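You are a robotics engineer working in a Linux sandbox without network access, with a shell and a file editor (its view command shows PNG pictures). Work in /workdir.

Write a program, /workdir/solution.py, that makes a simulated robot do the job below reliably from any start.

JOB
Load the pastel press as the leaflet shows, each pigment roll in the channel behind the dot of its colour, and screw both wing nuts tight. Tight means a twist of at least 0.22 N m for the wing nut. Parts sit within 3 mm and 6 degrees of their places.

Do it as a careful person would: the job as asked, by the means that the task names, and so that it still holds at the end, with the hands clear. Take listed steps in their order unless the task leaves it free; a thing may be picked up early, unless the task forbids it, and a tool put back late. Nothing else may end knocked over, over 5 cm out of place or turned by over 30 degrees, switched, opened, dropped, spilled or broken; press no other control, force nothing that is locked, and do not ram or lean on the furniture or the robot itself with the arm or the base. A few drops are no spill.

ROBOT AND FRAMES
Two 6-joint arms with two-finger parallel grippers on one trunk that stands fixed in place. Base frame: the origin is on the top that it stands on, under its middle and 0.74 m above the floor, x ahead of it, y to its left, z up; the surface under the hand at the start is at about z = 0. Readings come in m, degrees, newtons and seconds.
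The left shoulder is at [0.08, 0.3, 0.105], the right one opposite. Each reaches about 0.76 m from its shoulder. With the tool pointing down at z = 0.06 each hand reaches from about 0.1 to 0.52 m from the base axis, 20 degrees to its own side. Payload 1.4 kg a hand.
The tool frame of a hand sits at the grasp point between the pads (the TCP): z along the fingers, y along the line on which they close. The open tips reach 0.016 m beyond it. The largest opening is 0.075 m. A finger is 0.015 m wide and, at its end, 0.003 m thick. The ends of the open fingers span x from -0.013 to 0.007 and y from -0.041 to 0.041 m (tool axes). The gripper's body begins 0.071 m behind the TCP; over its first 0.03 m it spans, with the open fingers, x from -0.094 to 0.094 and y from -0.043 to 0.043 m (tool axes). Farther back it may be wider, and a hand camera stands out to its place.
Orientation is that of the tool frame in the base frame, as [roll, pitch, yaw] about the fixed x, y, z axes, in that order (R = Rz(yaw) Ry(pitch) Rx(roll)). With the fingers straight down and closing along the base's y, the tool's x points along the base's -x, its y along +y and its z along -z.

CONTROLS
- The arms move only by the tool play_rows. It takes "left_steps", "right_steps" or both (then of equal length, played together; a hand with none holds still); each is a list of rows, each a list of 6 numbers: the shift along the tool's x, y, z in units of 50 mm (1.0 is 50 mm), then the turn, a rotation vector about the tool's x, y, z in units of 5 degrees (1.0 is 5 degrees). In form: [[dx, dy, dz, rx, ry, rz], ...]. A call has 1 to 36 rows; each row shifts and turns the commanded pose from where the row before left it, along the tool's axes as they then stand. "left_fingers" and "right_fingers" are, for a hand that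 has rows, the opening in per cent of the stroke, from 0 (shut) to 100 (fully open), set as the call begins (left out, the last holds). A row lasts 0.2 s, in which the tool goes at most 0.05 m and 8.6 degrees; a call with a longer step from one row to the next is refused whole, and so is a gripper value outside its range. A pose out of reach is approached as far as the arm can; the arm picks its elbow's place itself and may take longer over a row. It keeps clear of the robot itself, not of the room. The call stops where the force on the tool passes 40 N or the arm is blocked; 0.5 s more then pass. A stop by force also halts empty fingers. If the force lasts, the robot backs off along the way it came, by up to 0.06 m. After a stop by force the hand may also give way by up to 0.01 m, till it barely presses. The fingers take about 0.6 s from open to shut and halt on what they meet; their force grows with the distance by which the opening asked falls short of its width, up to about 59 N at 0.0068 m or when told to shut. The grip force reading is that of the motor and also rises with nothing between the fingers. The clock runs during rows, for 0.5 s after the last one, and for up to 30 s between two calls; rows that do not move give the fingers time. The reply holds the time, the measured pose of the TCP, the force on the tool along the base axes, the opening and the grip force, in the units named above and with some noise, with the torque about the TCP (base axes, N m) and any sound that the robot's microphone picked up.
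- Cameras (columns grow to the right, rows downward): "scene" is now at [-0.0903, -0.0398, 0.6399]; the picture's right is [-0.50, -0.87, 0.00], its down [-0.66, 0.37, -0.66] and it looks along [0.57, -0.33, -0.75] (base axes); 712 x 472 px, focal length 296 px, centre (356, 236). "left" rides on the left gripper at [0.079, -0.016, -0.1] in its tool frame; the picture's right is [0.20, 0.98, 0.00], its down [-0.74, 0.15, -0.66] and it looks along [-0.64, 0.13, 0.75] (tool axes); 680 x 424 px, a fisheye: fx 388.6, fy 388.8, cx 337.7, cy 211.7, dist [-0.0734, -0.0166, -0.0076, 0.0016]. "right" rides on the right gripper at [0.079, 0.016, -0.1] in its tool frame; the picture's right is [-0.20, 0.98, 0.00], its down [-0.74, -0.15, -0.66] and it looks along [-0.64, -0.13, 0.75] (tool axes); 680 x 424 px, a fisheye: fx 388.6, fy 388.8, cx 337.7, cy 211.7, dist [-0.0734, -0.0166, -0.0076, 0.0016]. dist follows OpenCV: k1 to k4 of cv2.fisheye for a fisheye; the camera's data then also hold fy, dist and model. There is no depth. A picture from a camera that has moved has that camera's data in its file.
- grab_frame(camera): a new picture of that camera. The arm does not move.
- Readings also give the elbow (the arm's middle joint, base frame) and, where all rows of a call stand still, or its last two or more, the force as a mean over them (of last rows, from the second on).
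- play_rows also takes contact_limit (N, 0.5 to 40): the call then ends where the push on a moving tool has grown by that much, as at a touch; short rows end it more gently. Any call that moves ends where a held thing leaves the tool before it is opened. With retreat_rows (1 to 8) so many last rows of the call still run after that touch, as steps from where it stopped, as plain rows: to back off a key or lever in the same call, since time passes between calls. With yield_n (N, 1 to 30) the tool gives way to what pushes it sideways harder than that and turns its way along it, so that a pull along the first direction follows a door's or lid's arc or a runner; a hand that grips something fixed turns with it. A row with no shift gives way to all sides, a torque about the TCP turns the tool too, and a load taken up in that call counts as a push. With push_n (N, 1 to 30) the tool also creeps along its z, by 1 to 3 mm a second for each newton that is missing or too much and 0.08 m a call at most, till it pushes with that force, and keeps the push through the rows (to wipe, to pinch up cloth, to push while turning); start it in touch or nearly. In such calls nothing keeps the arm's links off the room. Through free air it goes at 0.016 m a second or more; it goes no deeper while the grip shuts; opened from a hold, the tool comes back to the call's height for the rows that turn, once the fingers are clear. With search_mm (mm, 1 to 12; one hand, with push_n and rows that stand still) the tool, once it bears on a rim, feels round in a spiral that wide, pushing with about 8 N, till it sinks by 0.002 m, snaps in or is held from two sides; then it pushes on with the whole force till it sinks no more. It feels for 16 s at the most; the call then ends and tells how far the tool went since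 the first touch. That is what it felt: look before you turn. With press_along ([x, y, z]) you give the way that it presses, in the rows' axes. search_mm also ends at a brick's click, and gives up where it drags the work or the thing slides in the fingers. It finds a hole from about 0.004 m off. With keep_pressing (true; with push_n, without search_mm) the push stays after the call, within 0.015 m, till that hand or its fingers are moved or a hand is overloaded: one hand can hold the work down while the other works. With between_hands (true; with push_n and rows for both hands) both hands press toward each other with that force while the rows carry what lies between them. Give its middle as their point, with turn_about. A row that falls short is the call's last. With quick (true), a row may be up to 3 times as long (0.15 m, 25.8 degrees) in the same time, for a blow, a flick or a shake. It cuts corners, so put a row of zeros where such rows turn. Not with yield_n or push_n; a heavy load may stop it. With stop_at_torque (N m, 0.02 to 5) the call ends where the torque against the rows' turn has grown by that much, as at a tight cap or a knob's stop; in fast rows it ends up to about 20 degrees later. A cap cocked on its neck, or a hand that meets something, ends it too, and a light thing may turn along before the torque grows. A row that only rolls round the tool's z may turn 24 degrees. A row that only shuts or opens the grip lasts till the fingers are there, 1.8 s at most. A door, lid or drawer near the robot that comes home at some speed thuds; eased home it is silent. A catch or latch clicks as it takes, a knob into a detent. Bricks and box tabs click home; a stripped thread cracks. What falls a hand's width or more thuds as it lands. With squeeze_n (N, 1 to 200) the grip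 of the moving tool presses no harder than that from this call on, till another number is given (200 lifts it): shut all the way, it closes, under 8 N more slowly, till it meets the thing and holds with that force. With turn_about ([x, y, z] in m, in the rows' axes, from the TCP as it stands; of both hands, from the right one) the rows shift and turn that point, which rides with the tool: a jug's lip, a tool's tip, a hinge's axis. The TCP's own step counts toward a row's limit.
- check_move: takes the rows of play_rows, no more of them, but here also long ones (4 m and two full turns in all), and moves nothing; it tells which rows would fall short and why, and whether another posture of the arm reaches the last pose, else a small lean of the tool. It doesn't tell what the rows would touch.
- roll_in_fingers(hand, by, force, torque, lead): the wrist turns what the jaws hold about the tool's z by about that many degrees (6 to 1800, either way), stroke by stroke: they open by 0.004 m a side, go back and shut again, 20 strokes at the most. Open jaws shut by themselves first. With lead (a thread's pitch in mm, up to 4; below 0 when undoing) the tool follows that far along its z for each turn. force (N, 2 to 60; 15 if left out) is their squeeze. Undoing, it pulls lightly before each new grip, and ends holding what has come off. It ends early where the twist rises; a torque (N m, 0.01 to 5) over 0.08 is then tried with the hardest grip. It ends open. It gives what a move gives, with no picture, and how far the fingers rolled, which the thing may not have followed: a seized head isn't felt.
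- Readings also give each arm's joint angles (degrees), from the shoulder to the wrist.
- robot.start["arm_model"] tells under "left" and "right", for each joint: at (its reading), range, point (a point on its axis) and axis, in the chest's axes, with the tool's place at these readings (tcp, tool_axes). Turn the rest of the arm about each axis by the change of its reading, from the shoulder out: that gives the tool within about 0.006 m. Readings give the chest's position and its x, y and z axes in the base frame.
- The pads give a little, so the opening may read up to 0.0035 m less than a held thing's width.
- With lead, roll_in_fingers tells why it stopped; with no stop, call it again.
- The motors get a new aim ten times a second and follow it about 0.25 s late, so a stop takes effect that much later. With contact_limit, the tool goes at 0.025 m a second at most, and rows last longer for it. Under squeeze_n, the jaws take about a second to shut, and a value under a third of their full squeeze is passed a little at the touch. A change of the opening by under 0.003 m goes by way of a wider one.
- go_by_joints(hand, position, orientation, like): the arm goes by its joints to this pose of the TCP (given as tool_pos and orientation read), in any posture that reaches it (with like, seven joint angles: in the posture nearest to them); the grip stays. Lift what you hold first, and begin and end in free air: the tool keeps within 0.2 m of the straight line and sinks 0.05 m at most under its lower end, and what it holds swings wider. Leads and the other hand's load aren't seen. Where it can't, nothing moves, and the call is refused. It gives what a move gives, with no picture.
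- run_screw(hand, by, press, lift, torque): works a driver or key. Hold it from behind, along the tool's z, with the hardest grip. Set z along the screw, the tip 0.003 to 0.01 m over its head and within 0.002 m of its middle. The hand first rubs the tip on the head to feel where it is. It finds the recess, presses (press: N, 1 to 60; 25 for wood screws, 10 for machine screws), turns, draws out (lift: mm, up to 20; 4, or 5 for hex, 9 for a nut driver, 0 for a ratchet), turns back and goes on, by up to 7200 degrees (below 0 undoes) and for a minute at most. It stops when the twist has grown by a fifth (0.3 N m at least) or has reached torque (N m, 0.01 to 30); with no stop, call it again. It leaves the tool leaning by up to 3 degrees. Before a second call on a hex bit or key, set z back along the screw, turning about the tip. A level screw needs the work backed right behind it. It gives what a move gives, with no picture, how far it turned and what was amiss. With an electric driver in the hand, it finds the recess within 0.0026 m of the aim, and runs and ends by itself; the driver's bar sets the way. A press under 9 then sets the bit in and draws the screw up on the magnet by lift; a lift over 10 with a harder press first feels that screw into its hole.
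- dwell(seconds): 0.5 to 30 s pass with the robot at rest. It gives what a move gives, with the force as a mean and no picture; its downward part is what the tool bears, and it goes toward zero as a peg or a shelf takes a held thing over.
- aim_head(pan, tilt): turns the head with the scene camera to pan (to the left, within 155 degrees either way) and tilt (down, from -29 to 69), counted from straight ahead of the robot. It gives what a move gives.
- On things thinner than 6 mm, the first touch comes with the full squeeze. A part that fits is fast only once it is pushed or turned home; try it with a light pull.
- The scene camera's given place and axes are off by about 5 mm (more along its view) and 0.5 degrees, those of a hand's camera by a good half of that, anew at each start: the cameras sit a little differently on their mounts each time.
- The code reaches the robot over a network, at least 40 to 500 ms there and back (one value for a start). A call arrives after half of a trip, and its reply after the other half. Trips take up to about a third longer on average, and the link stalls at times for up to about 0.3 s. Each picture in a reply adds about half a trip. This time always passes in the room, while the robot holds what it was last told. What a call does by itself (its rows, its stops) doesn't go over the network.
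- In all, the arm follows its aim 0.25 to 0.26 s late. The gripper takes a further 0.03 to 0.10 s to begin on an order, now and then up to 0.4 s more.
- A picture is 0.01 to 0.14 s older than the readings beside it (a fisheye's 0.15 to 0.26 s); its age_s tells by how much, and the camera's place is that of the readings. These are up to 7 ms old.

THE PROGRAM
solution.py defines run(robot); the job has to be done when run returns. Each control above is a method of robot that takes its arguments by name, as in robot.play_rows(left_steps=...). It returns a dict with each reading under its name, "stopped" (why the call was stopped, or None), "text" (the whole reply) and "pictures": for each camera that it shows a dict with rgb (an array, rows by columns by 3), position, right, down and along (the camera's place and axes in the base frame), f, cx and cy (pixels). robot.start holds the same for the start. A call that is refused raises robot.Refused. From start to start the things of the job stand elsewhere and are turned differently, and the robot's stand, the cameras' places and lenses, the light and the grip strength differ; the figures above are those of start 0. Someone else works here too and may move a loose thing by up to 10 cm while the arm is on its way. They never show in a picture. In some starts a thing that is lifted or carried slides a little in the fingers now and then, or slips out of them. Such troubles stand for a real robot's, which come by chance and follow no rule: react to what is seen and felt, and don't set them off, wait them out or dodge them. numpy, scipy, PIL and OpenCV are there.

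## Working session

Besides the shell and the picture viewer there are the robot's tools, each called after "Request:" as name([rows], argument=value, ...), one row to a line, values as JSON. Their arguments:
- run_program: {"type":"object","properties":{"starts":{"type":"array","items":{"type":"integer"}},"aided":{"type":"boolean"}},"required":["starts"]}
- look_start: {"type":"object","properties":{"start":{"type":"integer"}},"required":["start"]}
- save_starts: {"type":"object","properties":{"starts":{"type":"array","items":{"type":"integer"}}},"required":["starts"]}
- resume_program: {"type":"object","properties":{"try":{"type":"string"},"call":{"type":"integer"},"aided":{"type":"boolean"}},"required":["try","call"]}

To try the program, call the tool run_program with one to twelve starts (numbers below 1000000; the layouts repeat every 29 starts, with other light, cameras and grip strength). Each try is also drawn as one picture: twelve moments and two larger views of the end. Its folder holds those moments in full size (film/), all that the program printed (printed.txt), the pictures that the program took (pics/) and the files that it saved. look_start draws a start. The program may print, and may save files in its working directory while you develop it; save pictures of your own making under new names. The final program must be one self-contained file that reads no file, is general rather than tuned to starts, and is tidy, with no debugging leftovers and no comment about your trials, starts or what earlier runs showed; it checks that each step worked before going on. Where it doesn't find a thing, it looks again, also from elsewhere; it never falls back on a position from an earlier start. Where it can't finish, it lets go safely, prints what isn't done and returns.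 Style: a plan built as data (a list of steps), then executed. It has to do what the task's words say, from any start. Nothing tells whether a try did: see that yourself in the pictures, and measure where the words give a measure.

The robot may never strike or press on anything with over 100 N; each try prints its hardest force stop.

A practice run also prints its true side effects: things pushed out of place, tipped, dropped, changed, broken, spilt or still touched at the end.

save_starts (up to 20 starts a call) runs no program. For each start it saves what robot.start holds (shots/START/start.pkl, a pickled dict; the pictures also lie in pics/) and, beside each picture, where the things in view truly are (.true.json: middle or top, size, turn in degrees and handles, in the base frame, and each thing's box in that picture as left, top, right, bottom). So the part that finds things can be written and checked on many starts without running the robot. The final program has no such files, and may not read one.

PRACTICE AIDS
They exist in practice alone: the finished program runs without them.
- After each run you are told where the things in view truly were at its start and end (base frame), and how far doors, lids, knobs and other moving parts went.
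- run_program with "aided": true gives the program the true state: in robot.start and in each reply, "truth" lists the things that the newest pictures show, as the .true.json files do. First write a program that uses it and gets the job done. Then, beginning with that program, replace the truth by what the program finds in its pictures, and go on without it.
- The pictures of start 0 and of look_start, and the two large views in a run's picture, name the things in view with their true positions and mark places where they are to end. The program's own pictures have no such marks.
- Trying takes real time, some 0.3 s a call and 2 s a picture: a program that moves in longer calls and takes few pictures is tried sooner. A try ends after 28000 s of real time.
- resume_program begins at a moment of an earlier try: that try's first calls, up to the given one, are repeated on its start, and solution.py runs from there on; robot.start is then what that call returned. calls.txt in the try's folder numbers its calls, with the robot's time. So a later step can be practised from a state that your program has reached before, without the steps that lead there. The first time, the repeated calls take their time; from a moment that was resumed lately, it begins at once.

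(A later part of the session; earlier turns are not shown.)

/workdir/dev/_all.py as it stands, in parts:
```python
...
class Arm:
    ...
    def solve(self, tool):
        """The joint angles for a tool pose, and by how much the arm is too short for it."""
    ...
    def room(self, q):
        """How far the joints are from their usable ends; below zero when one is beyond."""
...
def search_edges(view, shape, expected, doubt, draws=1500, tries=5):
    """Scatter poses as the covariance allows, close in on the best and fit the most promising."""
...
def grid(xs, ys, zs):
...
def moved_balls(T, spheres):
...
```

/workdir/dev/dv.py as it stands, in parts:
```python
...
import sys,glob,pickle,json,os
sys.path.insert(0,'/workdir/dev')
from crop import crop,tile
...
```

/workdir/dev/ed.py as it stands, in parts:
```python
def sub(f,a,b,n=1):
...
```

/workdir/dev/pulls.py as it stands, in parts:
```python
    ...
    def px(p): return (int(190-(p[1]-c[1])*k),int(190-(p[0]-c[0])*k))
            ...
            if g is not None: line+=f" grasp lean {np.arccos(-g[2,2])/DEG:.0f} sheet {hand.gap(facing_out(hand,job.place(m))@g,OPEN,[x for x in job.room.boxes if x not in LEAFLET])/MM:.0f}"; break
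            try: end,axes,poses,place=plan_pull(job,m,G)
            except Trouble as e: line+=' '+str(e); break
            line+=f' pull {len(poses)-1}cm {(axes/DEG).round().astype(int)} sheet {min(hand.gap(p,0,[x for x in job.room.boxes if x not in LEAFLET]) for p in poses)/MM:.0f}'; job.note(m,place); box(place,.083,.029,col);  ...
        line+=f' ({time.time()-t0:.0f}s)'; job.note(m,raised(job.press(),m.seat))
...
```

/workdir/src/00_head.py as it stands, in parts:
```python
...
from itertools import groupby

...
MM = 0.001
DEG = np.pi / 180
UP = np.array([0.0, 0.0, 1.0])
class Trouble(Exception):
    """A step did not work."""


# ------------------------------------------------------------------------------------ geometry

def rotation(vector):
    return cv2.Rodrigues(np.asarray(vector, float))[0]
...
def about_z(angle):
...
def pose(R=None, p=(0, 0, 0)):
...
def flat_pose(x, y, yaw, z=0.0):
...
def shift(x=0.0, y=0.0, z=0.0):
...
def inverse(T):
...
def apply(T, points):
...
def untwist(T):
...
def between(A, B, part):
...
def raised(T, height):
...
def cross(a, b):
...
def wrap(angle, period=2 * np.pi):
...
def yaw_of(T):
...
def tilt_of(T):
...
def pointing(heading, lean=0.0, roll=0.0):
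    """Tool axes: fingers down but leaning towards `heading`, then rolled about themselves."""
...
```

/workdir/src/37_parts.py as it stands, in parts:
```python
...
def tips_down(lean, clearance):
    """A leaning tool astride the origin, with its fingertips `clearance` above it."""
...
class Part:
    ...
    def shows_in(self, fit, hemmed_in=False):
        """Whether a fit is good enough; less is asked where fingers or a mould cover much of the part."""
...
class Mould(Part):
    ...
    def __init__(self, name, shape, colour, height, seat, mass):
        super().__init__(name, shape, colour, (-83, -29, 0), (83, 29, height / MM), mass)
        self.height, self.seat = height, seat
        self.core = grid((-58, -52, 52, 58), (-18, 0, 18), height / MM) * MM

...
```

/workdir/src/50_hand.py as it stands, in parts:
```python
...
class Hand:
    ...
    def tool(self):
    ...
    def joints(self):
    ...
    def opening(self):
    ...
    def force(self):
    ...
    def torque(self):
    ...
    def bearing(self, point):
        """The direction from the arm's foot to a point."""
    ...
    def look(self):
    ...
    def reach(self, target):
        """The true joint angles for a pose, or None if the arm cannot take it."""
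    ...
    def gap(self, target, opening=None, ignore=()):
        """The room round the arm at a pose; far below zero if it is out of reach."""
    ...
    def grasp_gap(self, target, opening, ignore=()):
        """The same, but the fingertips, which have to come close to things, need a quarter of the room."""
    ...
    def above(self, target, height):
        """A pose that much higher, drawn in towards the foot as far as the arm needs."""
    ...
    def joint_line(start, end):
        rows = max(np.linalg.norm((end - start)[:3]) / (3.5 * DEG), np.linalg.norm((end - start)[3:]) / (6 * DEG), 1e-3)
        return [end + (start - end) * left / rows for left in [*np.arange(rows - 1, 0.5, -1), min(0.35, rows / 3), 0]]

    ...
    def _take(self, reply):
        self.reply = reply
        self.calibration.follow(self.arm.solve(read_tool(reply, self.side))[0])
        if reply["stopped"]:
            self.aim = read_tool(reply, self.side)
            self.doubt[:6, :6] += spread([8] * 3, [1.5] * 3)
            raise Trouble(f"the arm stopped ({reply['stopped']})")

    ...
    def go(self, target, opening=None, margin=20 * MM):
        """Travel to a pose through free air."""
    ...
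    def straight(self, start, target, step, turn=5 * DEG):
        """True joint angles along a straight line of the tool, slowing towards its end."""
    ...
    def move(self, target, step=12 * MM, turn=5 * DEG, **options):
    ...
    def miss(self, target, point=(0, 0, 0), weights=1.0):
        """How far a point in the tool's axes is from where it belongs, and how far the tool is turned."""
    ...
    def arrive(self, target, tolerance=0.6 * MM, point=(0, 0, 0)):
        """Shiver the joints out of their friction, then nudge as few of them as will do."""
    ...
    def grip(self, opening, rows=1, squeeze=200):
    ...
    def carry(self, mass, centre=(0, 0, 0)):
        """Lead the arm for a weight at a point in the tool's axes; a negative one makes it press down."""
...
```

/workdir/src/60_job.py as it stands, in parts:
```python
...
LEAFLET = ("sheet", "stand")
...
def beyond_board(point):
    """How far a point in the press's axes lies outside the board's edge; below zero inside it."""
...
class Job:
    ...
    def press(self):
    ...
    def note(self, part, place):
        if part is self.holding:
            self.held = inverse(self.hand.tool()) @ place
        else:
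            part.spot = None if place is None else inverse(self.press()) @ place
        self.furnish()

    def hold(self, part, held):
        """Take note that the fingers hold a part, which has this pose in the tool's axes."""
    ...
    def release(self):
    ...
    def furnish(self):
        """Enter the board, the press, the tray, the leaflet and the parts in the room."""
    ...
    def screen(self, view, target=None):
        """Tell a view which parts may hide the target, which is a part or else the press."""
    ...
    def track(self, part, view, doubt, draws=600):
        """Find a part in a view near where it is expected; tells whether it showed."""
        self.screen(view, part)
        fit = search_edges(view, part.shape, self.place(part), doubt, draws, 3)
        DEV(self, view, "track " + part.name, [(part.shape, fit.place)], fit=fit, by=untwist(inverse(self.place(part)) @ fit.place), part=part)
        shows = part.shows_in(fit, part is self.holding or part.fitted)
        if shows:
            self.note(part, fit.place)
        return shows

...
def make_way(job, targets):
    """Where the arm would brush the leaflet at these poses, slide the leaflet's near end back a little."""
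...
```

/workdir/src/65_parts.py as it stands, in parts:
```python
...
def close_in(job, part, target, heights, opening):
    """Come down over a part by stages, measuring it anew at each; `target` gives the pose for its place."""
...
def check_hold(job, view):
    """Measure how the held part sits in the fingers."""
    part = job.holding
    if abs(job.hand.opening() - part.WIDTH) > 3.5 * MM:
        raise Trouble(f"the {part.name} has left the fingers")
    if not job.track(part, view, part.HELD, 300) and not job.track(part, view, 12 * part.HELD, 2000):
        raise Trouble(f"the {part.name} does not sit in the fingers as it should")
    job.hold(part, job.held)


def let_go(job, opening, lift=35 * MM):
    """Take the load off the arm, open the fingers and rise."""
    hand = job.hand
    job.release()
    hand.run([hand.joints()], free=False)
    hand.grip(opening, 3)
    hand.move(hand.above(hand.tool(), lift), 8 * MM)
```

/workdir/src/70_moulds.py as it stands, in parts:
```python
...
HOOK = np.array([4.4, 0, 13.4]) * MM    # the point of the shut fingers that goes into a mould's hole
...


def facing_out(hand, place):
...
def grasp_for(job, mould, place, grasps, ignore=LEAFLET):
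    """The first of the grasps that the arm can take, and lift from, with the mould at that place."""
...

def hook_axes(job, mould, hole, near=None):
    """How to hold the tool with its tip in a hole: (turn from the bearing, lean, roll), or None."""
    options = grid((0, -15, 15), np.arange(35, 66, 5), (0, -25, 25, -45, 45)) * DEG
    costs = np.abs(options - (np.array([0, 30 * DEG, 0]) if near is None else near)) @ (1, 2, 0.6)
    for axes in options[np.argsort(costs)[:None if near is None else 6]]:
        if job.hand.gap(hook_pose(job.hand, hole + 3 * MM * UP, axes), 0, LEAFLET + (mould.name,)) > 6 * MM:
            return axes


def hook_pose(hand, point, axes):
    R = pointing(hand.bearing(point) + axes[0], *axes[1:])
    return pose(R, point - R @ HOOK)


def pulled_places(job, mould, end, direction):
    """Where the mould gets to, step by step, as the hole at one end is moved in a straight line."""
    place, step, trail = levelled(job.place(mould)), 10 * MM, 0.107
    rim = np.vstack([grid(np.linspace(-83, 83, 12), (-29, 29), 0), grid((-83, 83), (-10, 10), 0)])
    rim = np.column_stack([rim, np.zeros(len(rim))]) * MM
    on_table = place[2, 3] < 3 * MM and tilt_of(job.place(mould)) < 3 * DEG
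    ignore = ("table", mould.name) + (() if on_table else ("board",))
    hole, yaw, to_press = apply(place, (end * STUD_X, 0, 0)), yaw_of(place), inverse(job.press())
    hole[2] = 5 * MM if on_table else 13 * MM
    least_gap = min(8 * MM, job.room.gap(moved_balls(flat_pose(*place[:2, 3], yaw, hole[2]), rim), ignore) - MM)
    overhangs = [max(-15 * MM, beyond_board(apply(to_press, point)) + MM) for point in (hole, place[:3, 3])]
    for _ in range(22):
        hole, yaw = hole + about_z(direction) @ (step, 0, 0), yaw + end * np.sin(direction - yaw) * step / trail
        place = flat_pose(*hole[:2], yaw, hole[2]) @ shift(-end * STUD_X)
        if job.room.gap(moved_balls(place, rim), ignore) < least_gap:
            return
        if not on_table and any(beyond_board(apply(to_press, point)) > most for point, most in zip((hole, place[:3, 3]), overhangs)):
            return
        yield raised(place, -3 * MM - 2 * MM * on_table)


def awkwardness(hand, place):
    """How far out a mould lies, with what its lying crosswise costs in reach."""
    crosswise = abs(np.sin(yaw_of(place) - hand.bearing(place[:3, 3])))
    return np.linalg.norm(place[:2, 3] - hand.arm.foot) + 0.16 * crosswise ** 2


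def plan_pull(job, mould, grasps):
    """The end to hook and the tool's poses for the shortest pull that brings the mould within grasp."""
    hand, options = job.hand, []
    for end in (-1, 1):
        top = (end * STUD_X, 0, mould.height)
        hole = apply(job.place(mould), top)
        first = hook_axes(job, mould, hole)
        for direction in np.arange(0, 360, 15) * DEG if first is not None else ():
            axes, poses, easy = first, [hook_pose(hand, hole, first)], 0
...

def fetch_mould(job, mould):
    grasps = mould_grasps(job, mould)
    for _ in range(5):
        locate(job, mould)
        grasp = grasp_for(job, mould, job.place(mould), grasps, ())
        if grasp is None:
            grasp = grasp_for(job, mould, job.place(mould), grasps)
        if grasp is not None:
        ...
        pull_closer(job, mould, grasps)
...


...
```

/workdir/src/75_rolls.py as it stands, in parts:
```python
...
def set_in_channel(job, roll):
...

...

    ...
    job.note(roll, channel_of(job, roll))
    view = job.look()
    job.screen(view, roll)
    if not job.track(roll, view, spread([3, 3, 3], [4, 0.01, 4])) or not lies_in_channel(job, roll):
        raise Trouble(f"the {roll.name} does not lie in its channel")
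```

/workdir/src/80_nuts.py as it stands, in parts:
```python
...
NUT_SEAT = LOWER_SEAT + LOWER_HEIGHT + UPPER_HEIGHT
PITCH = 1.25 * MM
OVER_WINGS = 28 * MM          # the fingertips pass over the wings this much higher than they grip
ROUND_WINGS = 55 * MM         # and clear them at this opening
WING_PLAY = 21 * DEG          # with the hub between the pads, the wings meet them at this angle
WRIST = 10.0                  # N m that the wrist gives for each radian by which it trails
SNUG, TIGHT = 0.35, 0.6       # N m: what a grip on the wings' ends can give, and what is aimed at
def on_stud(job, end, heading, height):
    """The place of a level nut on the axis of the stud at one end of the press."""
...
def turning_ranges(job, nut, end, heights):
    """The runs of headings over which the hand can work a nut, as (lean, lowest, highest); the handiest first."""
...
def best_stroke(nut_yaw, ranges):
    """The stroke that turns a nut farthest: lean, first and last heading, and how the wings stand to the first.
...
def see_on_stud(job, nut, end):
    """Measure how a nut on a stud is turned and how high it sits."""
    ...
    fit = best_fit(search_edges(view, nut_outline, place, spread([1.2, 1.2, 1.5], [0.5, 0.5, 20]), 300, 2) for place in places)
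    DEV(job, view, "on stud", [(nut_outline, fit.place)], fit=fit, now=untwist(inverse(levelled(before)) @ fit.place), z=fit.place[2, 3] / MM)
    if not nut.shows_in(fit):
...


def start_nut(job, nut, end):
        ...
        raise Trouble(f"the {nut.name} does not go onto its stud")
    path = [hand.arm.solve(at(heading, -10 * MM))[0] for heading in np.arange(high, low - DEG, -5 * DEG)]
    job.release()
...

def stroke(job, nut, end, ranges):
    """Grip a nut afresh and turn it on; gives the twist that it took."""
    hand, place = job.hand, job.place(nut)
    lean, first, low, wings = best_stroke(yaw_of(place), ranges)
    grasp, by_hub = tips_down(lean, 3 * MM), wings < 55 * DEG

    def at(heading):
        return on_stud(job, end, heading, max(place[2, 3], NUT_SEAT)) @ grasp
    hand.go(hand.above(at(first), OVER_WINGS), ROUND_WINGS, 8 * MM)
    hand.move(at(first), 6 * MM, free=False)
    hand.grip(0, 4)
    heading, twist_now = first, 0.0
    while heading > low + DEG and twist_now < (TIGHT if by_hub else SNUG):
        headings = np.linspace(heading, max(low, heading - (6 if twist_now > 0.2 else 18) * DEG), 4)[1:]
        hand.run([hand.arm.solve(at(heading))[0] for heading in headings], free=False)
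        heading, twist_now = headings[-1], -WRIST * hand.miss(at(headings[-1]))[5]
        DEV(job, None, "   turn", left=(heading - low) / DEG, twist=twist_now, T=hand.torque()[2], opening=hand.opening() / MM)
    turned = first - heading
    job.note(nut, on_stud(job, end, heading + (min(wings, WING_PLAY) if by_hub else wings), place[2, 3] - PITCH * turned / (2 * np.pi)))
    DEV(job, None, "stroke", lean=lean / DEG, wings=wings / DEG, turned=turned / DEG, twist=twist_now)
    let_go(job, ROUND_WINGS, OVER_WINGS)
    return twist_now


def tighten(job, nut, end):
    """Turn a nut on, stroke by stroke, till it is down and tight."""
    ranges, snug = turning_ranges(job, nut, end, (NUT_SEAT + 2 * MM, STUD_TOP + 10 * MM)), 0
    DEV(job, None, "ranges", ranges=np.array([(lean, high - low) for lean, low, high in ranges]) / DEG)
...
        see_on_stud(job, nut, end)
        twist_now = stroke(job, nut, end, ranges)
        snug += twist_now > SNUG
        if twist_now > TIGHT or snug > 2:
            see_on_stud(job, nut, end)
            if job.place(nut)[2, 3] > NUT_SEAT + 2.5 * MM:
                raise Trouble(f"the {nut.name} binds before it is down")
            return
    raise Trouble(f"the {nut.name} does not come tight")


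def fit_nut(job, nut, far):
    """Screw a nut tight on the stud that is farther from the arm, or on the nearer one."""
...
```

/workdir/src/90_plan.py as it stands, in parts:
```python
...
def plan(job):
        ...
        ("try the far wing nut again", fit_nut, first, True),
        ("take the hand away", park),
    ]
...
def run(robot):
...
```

```bash
cd /workdir; python3 - <<'E'
import sys; sys.path.insert(0,'/workdir/dev')
from ed import sub
sub('50_hand.py','/ (6 * DEG), 1e-3)','/ (7 * DEG), 1e-3)')
sub('50_hand.py','''            raise Trouble(f"the arm stopped ({reply['stopped']})")''','''            raise Stop(reply["stopped"].split(";")[0])''')
sub('00_head.py','''    """A step did not work."""
''','''    """A step did not work."""


class Stop(Trouble):
    """The robot ended a move early."""
''')
sub('65_parts.py','''    """Take the load off the arm, open the fingers and rise."""
    hand = job.hand
    job.release()
    hand.run([hand.joints()], free=False)
    hand.grip(opening, 3)
    hand.move(hand.above(hand.tool(), lift), 8 * MM)
''','''    """Take the load off the arm, open the fingers and rise."""
    hand = job.hand
    job.release()
    rise = hand.straight(hand.tool(), hand.above(hand.tool(), lift), 8 * MM)
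    hand.run([hand.joints()] * 4 + rise, opening=opening, squeeze_n=200)
''')
sub('65_parts.py','''    if not job.track(part, view, part.HELD, 300) and not job.track(part, view, 12 * part.HELD, 2000):
        raise Trouble(f"the {part.name} does not sit in the fingers as it should")
    job.hold(part, job.held)
''','''    job.screen(view, part)
    fits = [search_edges(view, part.shape, job.place(part), part.HELD * widen, draws, 3) for widen, draws in ((0.1, 60), (6, 900))]
    fit = fits[1] if fits[1].share > fits[0].share + 0.12 else fits[0]
    DEV(job, view, "held " + part.name, [(part.shape, fit.place)], fit=fit, shares=[f.share for f in fits], by=untwist(inverse(job.place(part)) @ fit.place), part=part)
    if not part.shows_in(fit, True):
        raise Trouble(f"the {part.name} does not sit in the fingers as it should")
    job.hold(part, inverse(job.hand.tool()) @ fit.place)
''')
sub('60_job.py','part.shows_in(fit, part is self.holding or part.fitted)','part.shows_in(fit)')
sub('60_job.py','''        if part is self.holding:
            self.held = inverse(self.hand.tool()) @ place
        else:
            part.spot = None if place is None else inverse(self.press()) @ place
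''','''        part.spot = None if place is None else inverse(self.press()) @ place
''')
sub('75_rolls.py','''    view = job.look()
    job.screen(view, roll)
    if not job.track(roll, view,''','''    if not job.track(roll, job.look(),''')
s=open('src/80_nuts.py').read()
a=s.index('def stroke('); b=s.index('def fit_nut')
s=s[:a]+'''def stroke(job, nut, end, ranges):
    """Grip a nut afresh and turn it on; gives the twist that it took."""
    hand = job.hand

    def at(heading):
        return on_stud(job, end, heading, max(job.place(nut)[2, 3], NUT_SEAT)) @ tips_down(lean, 3 * MM)

    def turn(headings, **options):
        try:
            hand.run([hand.arm.solve(at(heading))[0] for heading in headings], free=False, **options)
        except Stop as stop:
            if "torque" not in str(stop):
                raise
            return headings[-1] + wrap(yaw_of(hand.tool() @ inverse(at(headings[-1])))), 0.0
        return headings[-1], -WRIST * hand.miss(at(headings[-1]))[5]
    lean, first, low, wings = best_stroke(yaw_of(job.place(nut)), ranges)
    hand.go(hand.above(at(first), OVER_WINGS), ROUND_WINGS, 8 * MM)
    see_on_stud(job, nut, end)
    lean, first, low, wings = best_stroke(yaw_of(job.place(nut)), ranges)
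    if np.abs(hand.miss(at(first))[3:]).max() > 8 * DEG:
        hand.go(hand.above(at(first), OVER_WINGS), ROUND_WINGS, 8 * MM)
    hand.move(at(first), 7 * MM, free=False)
    by_hub = wings < 55 * DEG
    sweep = np.linspace(first, low, 2 + int((first - low) / (7.5 * DEG)))
    heading, twist_now = turn([first] * 2 + list(sweep), opening=0, stop_at_torque=SNUG)
    DEV(job, None, "   swept", left=(heading - low) / DEG, twist=twist_now, T=hand.torque()[2], opening=hand.opening() / MM)
    while heading > low + 2 * DEG and twist_now < (TIGHT if by_hub else SNUG):
        heading, twist_now = turn(np.linspace(heading, max(low, heading - (6 if twist_now > 0.2 else 9) * DEG), 3)[1:])
        DEV(job, None, "   turn", left=(heading - low) / DEG, twist=twist_now, T=hand.torque()[2], opening=hand.opening() / MM)
    wings = WING_PLAY if by_hub and twist_now > 0.2 else min(wings, WING_PLAY) if by_hub else wings
    job.note(nut, on_stud(job, end, heading + wings, job.place(nut)[2, 3] - PITCH * (first - heading) / (2 * np.pi)))
    DEV(job, None, "stroke", lean=lean / DEG, wings=wings / DEG, turned=(first - heading) / DEG, twist=twist_now)
    let_go(job, ROUND_WINGS, OVER_WINGS)
    return twist_now


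def tighten(job, nut, end):
    """Turn a nut on, stroke by stroke, till it is down and tight."""
    ranges, snug = turning_ranges(job, nut, end, (NUT_SEAT + 2 * MM, STUD_TOP + 10 * MM)), 0
    DEV(job, None, "ranges", ranges=np.array([(lean, high - low) for lean, low, high in ranges[:4]]) / DEG)
    for _ in range(100):
        twist_now = stroke(job, nut, end, ranges)
        snug += twist_now > SNUG
        if twist_now > TIGHT or snug > 2:
            see_on_stud(job, nut, end)
            if job.place(nut)[2, 3] > NUT_SEAT + 2.5 * MM:
                raise Trouble(f"the {nut.name} binds before it is down")
            return
    raise Trouble(f"the {nut.name} does not come tight")


'''+s[b:]
s=s.replace('z=fit.place[2, 3] / MM)','z=fit.place[2, 3] / MM, yaw=yaw_of(fit.place) / DEG % 180)').replace('np.arange(high, low - DEG, -5 * DEG)]','np.linspace(high, low, 2 + int((high - low) / (6 * DEG)))]')
open('src/80_nuts.py','w').write(s)
sub('90_plan.py','''        ("take the hand''','''        ("try the near wing nut again", fit_nut, second, False),
        ("take the hand''')

s=open('src/70_moulds.py').read()
a=s.index('def hook_axes'); b=s.index('def fetch_mould')
s=s[:a]+'''def hook_pose(hand, point, axes):
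    """The tool with its hook at a point; `axes` are its turn from the bearing, its lean and its roll."""
    R = pointing(hand.bearing(point) + axes[0], *axes[1:])
    return pose(R, point - R @ HOOK)


def hook_axes(job, point, options):
    """The first of some ways of holding the tool with which its hook can be at a point."""
    for axes in options:
        if job.hand.grasp_gap(hook_pose(job.hand, point + 5 * MM * UP, axes), 0, LEAFLET) > 6 * MM:
            return axes


def dragged(place, hook, direction):
    """Where a mould gets to as the point `hook` of it is drawn one step that way."""
    lever, step = place[:3, :3] @ (*hook[:2], 0), about_z(direction) @ (PULL_STEP, 0, 0)
    turn = cross(lever, step)[2] / (lever @ lever + (51 * MM) ** 2)
    return flat_pose(*(place[:3, 3] + lever + step)[:2], yaw_of(place) + turn, place[2, 3]) @ shift(-hook[0], -hook[1])


def awkwardness(hand, place):
    """How far out a mould lies, with what its lying crosswise costs in reach."""
    crosswise = abs(np.sin(yaw_of(place) - hand.bearing(place[:3, 3])))
    return np.linalg.norm(place[:2, 3] - hand.arm.foot) + 0.12 * crosswise ** 2


def plan_pull(job, mould, grasps):
    """Search for a way of drawing a mould to where it can be grasped, or at least nearer.

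    Gives the point to hook, in the mould's axes, and each step's place of the mould and axes of the tool.
    """
    hand, to_press, lying = job.hand, inverse(job.press()), job.place(mould)
    on_table = lying[2, 3] < 3 * MM and tilt_of(lying) < 3 * DEG
    start = flat_pose(*lying[:2, 3], yaw_of(lying), 0 if on_table else BOARD_TOP)
    rim = np.vstack([grid(np.linspace(-83, 83, 12), (-29, 29), 4), grid((-83, 83), (-10, 10), 4)]) * MM
    rim, floor = np.column_stack([rim, np.zeros(len(rim))]), ("table", mould.name) + (() if on_table else ("board",))
    least_gap = min(10 * MM, job.room.gap(moved_balls(start, rim), floor) - MM)

    def overhang(place, hook):
        return 0 if on_table else max(-15 * MM, *(beyond_board(apply(to_press @ place, point)) for point in (hook, 0 * hook)))

    def slides(place, hook):
        return job.room.gap(moved_balls(place, rim), floor) > least_gap and overhang(place, hook) <= overhang(start, hook) + MM

    def easy(place):
        out = about_z(hand.bearing(place[:3, 3])) @ (12 * MM, 0, 0)
        return all(grasp_for(job, mould, shift(*out) @ place @ flat_pose(0, 0, turn), grasps[::2]) is not None
                   for turn in (-7 * DEG, 7 * DEG))
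    ways = grid(np.arange(-30, 31, 15), np.arange(35, 76, 5), (0, -25, 25, -50, 50, -70, 70, -90, 90)) * DEG
    ways = ways[np.argsort(np.abs(ways) @ (0.3, 2, 0.4))]
    order = count()
    queue = [(0, next(order), 0, hook, None, start, ways[side * ways[:, 2] >= 0], ()) for hook in mould.hooks for side in (-1, 1)]
    best, seen = (awkwardness(hand, start) - 15 * MM, None, None), set()
    while queue and len(seen) < 4000:
        _, _, cost, hook, direction, place, options, steps = heappop(queue)
        cell = (*hook, *np.rint(np.append(place[:2, 3] / (8 * MM), yaw_of(place) / (8 * DEG))), options[0][2] > 0, steps and 1 or next(order))
        if cell in seen:
            continue
        seen.add(cell)
        job.room.put(mould.name, place, mould.low, mould.high)
        axes = hook_axes(job, apply(place, hook), options) if slides(place, hook) else None
        if axes is None:
            continue
        steps = (*steps, (place, axes))
        if easy(place):
            best = (0, hook, steps)
            break
        best = min(best, (awkwardness(hand, place) + cost / 10, hook, steps), key=lambda option: option[0])
        options = ways[(np.abs(ways - axes) < np.array([16, 6, 26]) * DEG).all(1)]
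        for way in np.arange(0, 360, 22.5) * DEG if direction is None else direction + np.array([0, -22.5, 22.5]) * DEG:
            after = dragged(place, hook, way)
            spent = cost + PULL_STEP * (0.3 + 0.1 * (way != direction) + max(0, axes[1] / DEG - 50) / 25)
            heappush(queue, (spent + awkwardness(hand, after), next(order), spent, hook, way, after, options, steps))
    job.furnish()
    if best[1] is None:
        raise Trouble(f"the {mould.name} is out of the arm's reach")
    DEV(job, None, "pull plan", seen=len(seen), solved=best[0] == 0, hook=best[1] / MM, axes=best[2][0][1] / DEG, steps=len(best[2]))
    return best[1:]


def pull_closer(job, mould, grasps):
    """Hook a fingertip into the mould and draw it to where it can be grasped."""
    hand = job.hand
    hook, steps = plan_pull(job, mould, grasps)
    poses = [hook_pose(hand, apply(place, hook), axes) for place, axes in steps]
    make_way(job, poses[::3])

    def target(place):
        return hook_pose(hand, apply(place, hook), steps[0][1])
    close_in(job, mould, target, (35 * MM, 14 * MM), 0)
    start = target(job.place(mould))
    hand.arrive(raised(start, 6 * MM), 0.8 * MM, HOOK)
    DEV(job, None, "over hole", miss=hand.miss(raised(start, 6 * MM), HOOK))
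    hand.move(start, 2 * MM, free=False)
    hand.carry(-HOOK_FORCE / 9.81, HOOK)
    hand.run([hand.arm.solve(start)[0]] * 2, free=False)
    DEV(job, hand.look(), "hooked", [(mould.shape, job.place(mould))], miss=hand.miss(start, HOOK), F=hand.force())
    poses = [shift(*(start - poses[0])[:3, 3]) @ target for target in poses]
    for first in range(0, len(poses) - 1, 3):
        stage = poses[first:first + 4]
        hand.run([hand.arm.solve(between(a, b, part))[0] for a, b in zip(stage, stage[1:]) for part in (0.5, 1)], free=False)
        DEV(job, hand.look(), "pulling", miss=hand.miss(stage[-1], HOOK), F=hand.force())
        if hand.miss(stage[-1], HOOK)[2] > 11 * MM:
            break
        job.note(mould, steps[first + len(stage) - 1][0])
    hand.carry(0.0)
    let_go(job, 0)


'''+s[b:]
s=s.replace('''HOOK_FORCE = 4.5                        # N
''','''HOOK_FORCE = 4.5                        # N
PULL_STEP = 10 * MM
''')
open('src/70_moulds.py','w').write(s)
sub('00_head.py','from itertools import groupby','from heapq import heappop, heappush\nfrom itertools import count, groupby')
sub('37_parts.py','''        self.core = grid((-58, -52''','''        self.hooks = grid((-STUD_X, STUD_X), 0, height)
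        self.core = grid((-58, -52''')
s=open('dev/pulls.py').read()
s=s.replace("end,axes,poses,place=plan_pull(job,m,G)","hook,st=plan_pull(job,m,G); axes=st[0][1]; place=st[-1][0]; poses=[hook_pose(hand,apply(p,hook),a) for p,a in st]").replace("cv2.arrowedLine(im,px(apply(poses[0],HOOK)),px(apply(poses[-1],HOOK)),(0,0,255),1,cv2.LINE_AA)","cv2.polylines(im,[np.array([px(apply(p,HOOK)) for p in poses])],False,(0,0,255),1,cv2.LINE_AA)")
open('dev/pulls.py','w').write(s)
E
sed -i 's/from plan import/from pulls import/' /tmp/p.py; (python3 dev/pulls.py 'range(15)' v/a.png > /tmp/o1 & python3 dev/pulls.py 'range(15,29)' v/b.png > /tmp/o2; wait); cat /tmp/o1 /tmp/o2 | sed 's/grasps://g' | cut -c1-230
```

```text
 0 | lower 23  pull 21cm [  0  50 -50] sheet 24 grasp lean 35 sheet 35 (0s) | upper 23  pull 9cm [ 0 35  0] sheet 6 grasp lean 30 sheet 9 (0s)
 1 | lower 27  pull 14cm [ 0 50  0] sheet 27 grasp lean 35 sheet 34 (0s) | upper 27  grasp lean 30 sheet 9 (0s)
 2 | lower 27  pull 17cm [  0  55 -50] sheet 34 grasp lean 35 sheet 37 (0s) | upper 27  grasp lean 25 sheet 48 (0s)
 3 | lower 27  pull 7cm [ 0 35  0] sheet 9 grasp lean 35 sheet 15 (0s) | upper 27  grasp lean 45 sheet -11 (0s)
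 4 | lower 27  pull 5cm [ 0 35  0] sheet -19 grasp lean 35 sheet -25 (0s) | upper 27  grasp lean 25 sheet 38 (0s)
 5 | lower 27  pull 13cm [ 0 50  0] sheet -22 grasp lean 40 sheet -17 (0s) | upper 27  grasp lean 35 sheet -37 (0s)
 6 | lower 27  pull 17cm [  0  55 -50] sheet 41 grasp lean 40 sheet 42 (0s) | upper 27  grasp lean 25 sheet 37 (0s)
 7 | lower 27  pull 3cm [ 0 35  0] sheet 44 grasp lean 25 sheet 39 (0s) | upper 27  grasp lean 45 sheet -26 (0s)
 8 | lower 27  grasp lean 30 sheet 72 (0s) | upper 27  grasp lean 30 sheet 30 (0s)
 9 | lower 14  pull 3cm [ 0 35  0] sheet 317 grasp lean 35 sheet 277 (0s) | upper 14  pull 34cm [  0  50 -50] sheet 73 grasp lean 45 sheet 74 (1s)
10 | lower 27  pull 16cm [ 0 50  0] sheet 21 pull 0cm [ 0 35  0] sheet 26 pull 0cm [ 0 35  0] sheet 26 pull 0cm [ 0 35  0] sheet 26 (0s) | upper 27  pull 7cm [ 0 35  0] sheet 11 grasp lean 30 sheet 11 (0s)
11 | lower 14  pull 5cm [ 0 40  0] sheet 331 grasp lean 40 sheet 326 (0s) | upper 14  pull 36cm [ 30  60 -50] sheet 59 grasp lean 40 sheet 54 (2s)
12 | lower 27  pull 10cm [ 0 45  0] sheet -1 grasp lean 35 sheet 8 (0s) | upper 27  grasp lean 25 sheet 32 (0s)
13 | lower 23  pull 8cm [ 0 35  0] sheet 14 grasp lean 35 sheet 5 (0s) | upper 23  pull 19cm [ 0 65 50] sheet -28 grasp lean 40 sheet -3 (0s)
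14 | lower 23  pull 27cm [ 0 60 50] sheet -9 grasp lean 35 sheet -7 (0s) | upper 23  grasp lean 30 sheet 25 (0s)
15 | lower 23  pull 21cm [  0  55 -50] sheet -33 grasp lean 35 sheet -35 (0s) | upper 23  pull 10cm [ 0 40  0] sheet -38 grasp lean 35 sheet -39 (0s)
16 | lower 25  the lower mould is out of the arm's reach (0s) | upper 25  pull 13cm [-15  45   0] sheet 191 grasp lean 40 sheet 226 (0s)
17 | lower 27  grasp lean 25 sheet 18 (0s) | upper 27  pull 9cm [ 0 45  0] sheet -11 grasp lean 40 sheet -9 (0s)
18 | lower 23  pull 7cm [  0  45 -50] sheet 49 pull 14cm [ 0 35  0] sheet 48 grasp lean 35 sheet 32 (1s) | upper 23  pull 9cm [ 0 40  0] sheet 27 grasp lean 35 sheet 34 (0s)
19 | lower 25  pull 5cm [ 0 40  0] sheet 268 grasp lean 40 sheet 268 (0s) | upper 25  pull 12cm [ 0 50  0] sheet 32 grasp lean 40 sheet 9 (0s)
20 | lower 27  pull 23cm [ 15  45 -90] sheet 2 grasp lean 35 sheet 20 (0s) | upper 27  grasp lean 25 sheet -13 (0s)
21 | lower 27  pull 10cm [ 0 45  0] sheet 29 grasp lean 40 sheet 31 (0s) | upper 27  pull 4cm [ 0 35  0] sheet 39 grasp lean 30 sheet 39 (0s)
22 | lower 27  grasp lean 35 sheet 8 (0s) | upper 27  grasp lean 30 sheet -37 (0s)
23 | lower 27  pull 9cm [ 0 40  0] sheet 50 pull 0cm [ 0 35  0] sheet 59 pull 0cm [ 0 35  0] sheet 59 pull 0cm [ 0 35  0] sheet 59 (0s) | upper 27  grasp lean 25 sheet 44 (0s)
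24 | lower 14  grasp lean 40 sheet 266 (0s) | upper 14  pull 35cm [ 0 45 70] sheet 100 grasp lean 40 sheet 257 (1s)
25 | lower 25  pull 5cm [ 0 40  0] sheet 297 grasp lean 45 sheet 270 (0s) | upper 25  pull 19cm [  0  50 -25] sheet 80 grasp lean 40 sheet 182 (1s)
26 | lower 27  pull 19cm [  0  55 -50] sheet 14 pull 0cm [ 0 35  0] sheet 14 pull 0cm [ 0 35  0] sheet 14 pull 0cm [ 0 35  0] sheet 14 (0s) | upper 27  pull 5cm [ 0 35  0] sheet 9 grasp lean 35 sheet 9 (0s)
27 | lower 23  grasp lean 45 sheet 5 (0s) | upper 23  grasp lean 40 sheet 59 (0s)
28 | lower 25  grasp lean 40 sheet 272 (0s) | upper 25  pull 13cm [15 45  0] sheet 95 grasp lean 40 sheet 61 (0s)
```

```bash
cd /workdir; ls; wc -l src/*.py dev/*.py; cat src/00_head.py src/10_arm.py
```

```text
ck
dev
pics
runs
shots
solution.py
src
start0
v
   140 src/00_head.py
    87 src/10_arm.py
   270 src/20_view.py
   129 src/30_shapes.py
   106 src/35_scene.py
   120 src/37_parts.py
    91 src/40_calibration.py
    59 src/45_room.py
   236 src/50_hand.py
   253 src/60_job.py
   111 src/65_parts.py
   198 src/70_moulds.py
    75 src/75_rolls.py
   157 src/80_nuts.py
    75 src/90_plan.py
  2107 dev/_all.py
    10 dev/a.py
    38 dev/ba.py
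    36 dev/cal1.py
    29 dev/cal2.py
    25 dev/cam.py
    18 dev/crop.py
    10 dev/dbg.py
    20 dev/det.py
    27 dev/dv.py
     3 dev/ed.py
   109 dev/edge.py
    49 dev/ex.py
    22 dev/fing.py
    33 dev/fing2.py
    36 dev/fing3.py
    52 dev/fing4.py
    50 dev/kin.py
    79 dev/lab.py
    16 dev/lay.py
    20 dev/plotlay.py
    33 dev/pulls.py
    29 dev/replay.py
    62 dev/sh.py
    11 dev/sheet.py
  5031 total
"""Load the pastel press: lower mould, three pigment rolls, upper mould, two wing nuts.

The arm's readings are some millimetres and degrees off, so the working hand first calibrates
itself against the press with its own camera, and every part is placed by what that camera sees.
Lengths are in metres and angles in radians unless a name or a comment says otherwise.
"""
from dataclasses import dataclass
from functools import cache, cached_property, partial
from heapq import heappop, heappush
from itertools import count, groupby

import cv2
import numpy as np
from scipy.optimize import least_squares
from scipy.spatial.transform import Rotation

MM = 0.001
DEG = np.pi / 180
UP = np.array([0.0, 0.0, 1.0])


class Trouble(Exception):
    """A step did not work."""


class Stop(Trouble):
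    """The robot ended a move early."""


# ------------------------------------------------------------------------------------ geometry

def rotation(vector):
    return cv2.Rodrigues(np.asarray(vector, float))[0]


def rotation_vector(R):
    w = np.array([R[2, 1] - R[1, 2], R[0, 2] - R[2, 0], R[1, 0] - R[0, 1]]) / 2
    sine = np.linalg.norm(w)
    angle = np.arctan2(sine, (np.trace(R) - 1) / 2)
    if angle > 3.1:
        return cv2.Rodrigues(R)[0].ravel()
    return w * (angle / sine if sine > 1e-9 else 1.0)


def about_x(angle):
    c, s = np.cos(angle), np.sin(angle)
    return np.array([[1, 0, 0], [0, c, -s], [0, s, c]])


def about_y(angle):
    c, s = np.cos(angle), np.sin(angle)
    return np.array([[c, 0, s], [0, 1, 0], [-s, 0, c]])


def about_z(angle):
    c, s = np.cos(angle), np.sin(angle)
    return np.array([[c, -s, 0], [s, c, 0], [0, 0, 1]])


def pose(R=None, p=(0, 0, 0)):
    T = np.eye(4)
    if R is not None:
        T[:3, :3] = R
    T[:3, 3] = p
    return T


def flat_pose(x, y, yaw, z=0.0):
    return pose(about_z(yaw), (x, y, z))


def shift(x=0.0, y=0.0, z=0.0):
    return pose(None, (x, y, z))


def inverse(T):
    return pose(T[:3, :3].T, -T[:3, :3].T @ T[:3, 3])


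def apply(T, points):
    return np.asarray(points, float) @ T[:3, :3].T + T[:3, 3]


def twist(six):
    """The pose of a shift (first three numbers) and a rotation vector (last three)."""
    return pose(rotation(six[3:]), six[:3])


def untwist(T):
    return np.concatenate([T[:3, 3], rotation_vector(T[:3, :3])])


def between(A, B, part):
    return A @ twist(untwist(inverse(A) @ B) * part)


def raised(T, height):
    return shift(z=height) @ T


def squared_up(M):
    u, _, vt = np.linalg.svd(np.asarray(M, float))
    return u @ vt


def unit(v):
    v = np.asarray(v, float)
    return v / (np.linalg.norm(v, axis=-1, keepdims=True) + 1e-12)


def cross(a, b):
    return np.array([a[1] * b[2] - a[2] * b[1], a[2] * b[0] - a[0] * b[2], a[0] * b[1] - a[1] * b[0]])


def wrap(angle, period=2 * np.pi):
    return (angle + period / 2) % period - period / 2


def yaw_of(T):
    return np.arctan2(T[1, 0], T[0, 0])


def tilt_of(T):
    return np.arccos(np.clip(T[2, 2], -1, 1))


def levelled(place):
    return flat_pose(*place[:2, 3], yaw_of(place), place[2, 3])


def spread(shifts_mm, turns_deg):
    """The covariance of a pose with these standard deviations along and about its axes."""
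    return np.diag(np.concatenate([np.multiply(shifts_mm, MM), np.multiply(turns_deg, DEG)]) ** 2)


def pointing(heading, lean=0.0, roll=0.0):
    """Tool axes: fingers down but leaning towards `heading`, then rolled about themselves."""
    return about_z(heading) @ about_y(-lean) @ np.diag([-1.0, 1.0, -1.0]) @ about_z(roll)


# ---------------------------------------------------------------------------------- kinematics

class Arm:
    """The six joints of one arm, from the robot's own model of it."""

    JOINTS = [0, 1, 3, 4, 5, 6]
    MARGIN = np.array([3, 3, 8, 3, 6, 3]) * DEG

    def __init__(self, start, side):
        model, chest = start["arm_model"][side], np.array(start["chest position"])
        self.rest = np.array(model["at"])[self.JOINTS] * DEG
        self.low, self.high = np.array(model["range"])[self.JOINTS].T * DEG
        self.points = np.array(model["point"])[self.JOINTS] + chest
        self.axes = unit(np.array(model["axis"])[self.JOINTS])
        self.rest_tool = pose(squared_up(np.array(model["tool_axes"]).T), model["tcp"] + chest)
        self.skews = [np.cross(np.eye(3), axis) for axis in self.axes]
        self.foot = self.points[0, :2]

        p, a = self.points, self.axes
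        wrist = p[5] + a[5] * (a[5] @ (p[4] - p[5]))
        self.wrist = apply(inverse(self.rest_tool), wrist)
        _, heading, out, side_axis, ahead, below = self._wrist_axes(self.rest_tool)
        self.shoulder = np.array([(p[1] - p[0]) @ out, p[1, 2]])
        self.upper_arm = np.linalg.norm(np.cross(p[2] - p[1], side_axis))
        self.forearm = np.linalg.norm(np.cross(p[3] - p[2], side_axis))
        self.wrist_link = np.array([(wrist - p[3]) @ ahead, (wrist - p[3]) @ below])
        own_axes = [UP, side_axis, side_axis, side_axis, ahead, self.rest_tool[:3, 2]]
        self.signs = np.sign([axis @ own for axis, own in zip(a, own_axes)])
        self.rest_angles = self._angles(self.rest_tool)[0]

    def _wrist_axes(self, tool):
        wrist = apply(tool, self.wrist)
        heading = np.arctan2(wrist[1] - self.foot[1], wrist[0] - self.foot[0])
        out = np.array([np.cos(heading), np.sin(heading), 0.0])
        side_axis = np.array([-out[1], out[0], 0.0])
        ahead = unit(cross(tool[:3, 2], side_axis))
        return wrist, heading, out, side_axis, ahead, cross(side_axis, ahead)

    def _angles(self, tool):
        wrist, heading, out, _, ahead, below = self._wrist_axes(tool)
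        end = wrist - self.wrist_link[0] * ahead - self.wrist_link[1] * below
        r, z = (end[:2] - self.foot) @ out[:2] - self.shoulder[0], end[2] - self.shoulder[1]
        a, b, span = self.upper_arm, self.forearm, np.hypot(r, z)
        elbow = np.arccos(np.clip((span ** 2 - a * a - b * b) / (2 * a * b), -1, 1))
        shoulder = np.arctan2(-z, r) - np.arctan2(b * np.sin(elbow), a + b * np.cos(elbow))
        pitch = np.arctan2(-ahead[2], ahead @ out)
        back, along = -tool[:3, 0], tool[:3, 2]
        sway = np.arctan2(cross(below, along) @ ahead, below @ along)
        roll = np.arctan2(cross(ahead, back) @ along, ahead @ back)
        angles = np.array([heading, shoulder, elbow, pitch - shoulder - elbow, sway, roll])
        return angles, max(0.0, span - a - b)

    def solve(self, tool):
        """The joint angles for a tool pose, and by how much the arm is too short for it."""
        angles, short = self._angles(tool)
        return self.rest + self.signs * wrap(angles - self.rest_angles), short

    def chain(self, q):
        """The tool pose at these joint angles, and each joint's place and axis."""
        R, t, places, axes = np.eye(3), np.zeros(3), [], []
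        for point, axis, K, turn in zip(self.points, self.axes, self.skews, q - self.rest):
            places.append(R @ point + t)
            axes.append(R @ axis)
            step = np.eye(3) + np.sin(turn) * K + (1 - np.cos(turn)) * K @ K
            t = t + R @ (point - step @ point)
            R = R @ step
        return pose(R, t) @ self.rest_tool, np.array(places), np.array(axes)

    def tool(self, q):
        return self.chain(q)[0]

    def weight_torques(self, q):
        """Roughly what each joint bears of the arm's own weight, in N m."""
        tool, p, axes = self.chain(q)
        masses = [(1, 1.4, (p[1] + p[2]) / 2), (2, 1.0, (p[2] + p[3]) / 2), (3, 0.4, p[4]),
                  (5, 0.9, apply(tool, (-0.04, 0, -0.11)))]
        torques = np.zeros(6)
        for last, mass, centre in masses:
            lever = centre - p[:last + 1]
            torques[:last + 1] -= 9.81 * mass * (axes[:last + 1, 0] * lever[:, 1] - axes[:last + 1, 1] * lever[:, 0])
        return torques

    def room(self, q):
        """How far the joints are from their usable ends; below zero when one is beyond."""
        return float(np.min(np.minimum(q - self.low, self.high - q) - self.MARGIN))
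```

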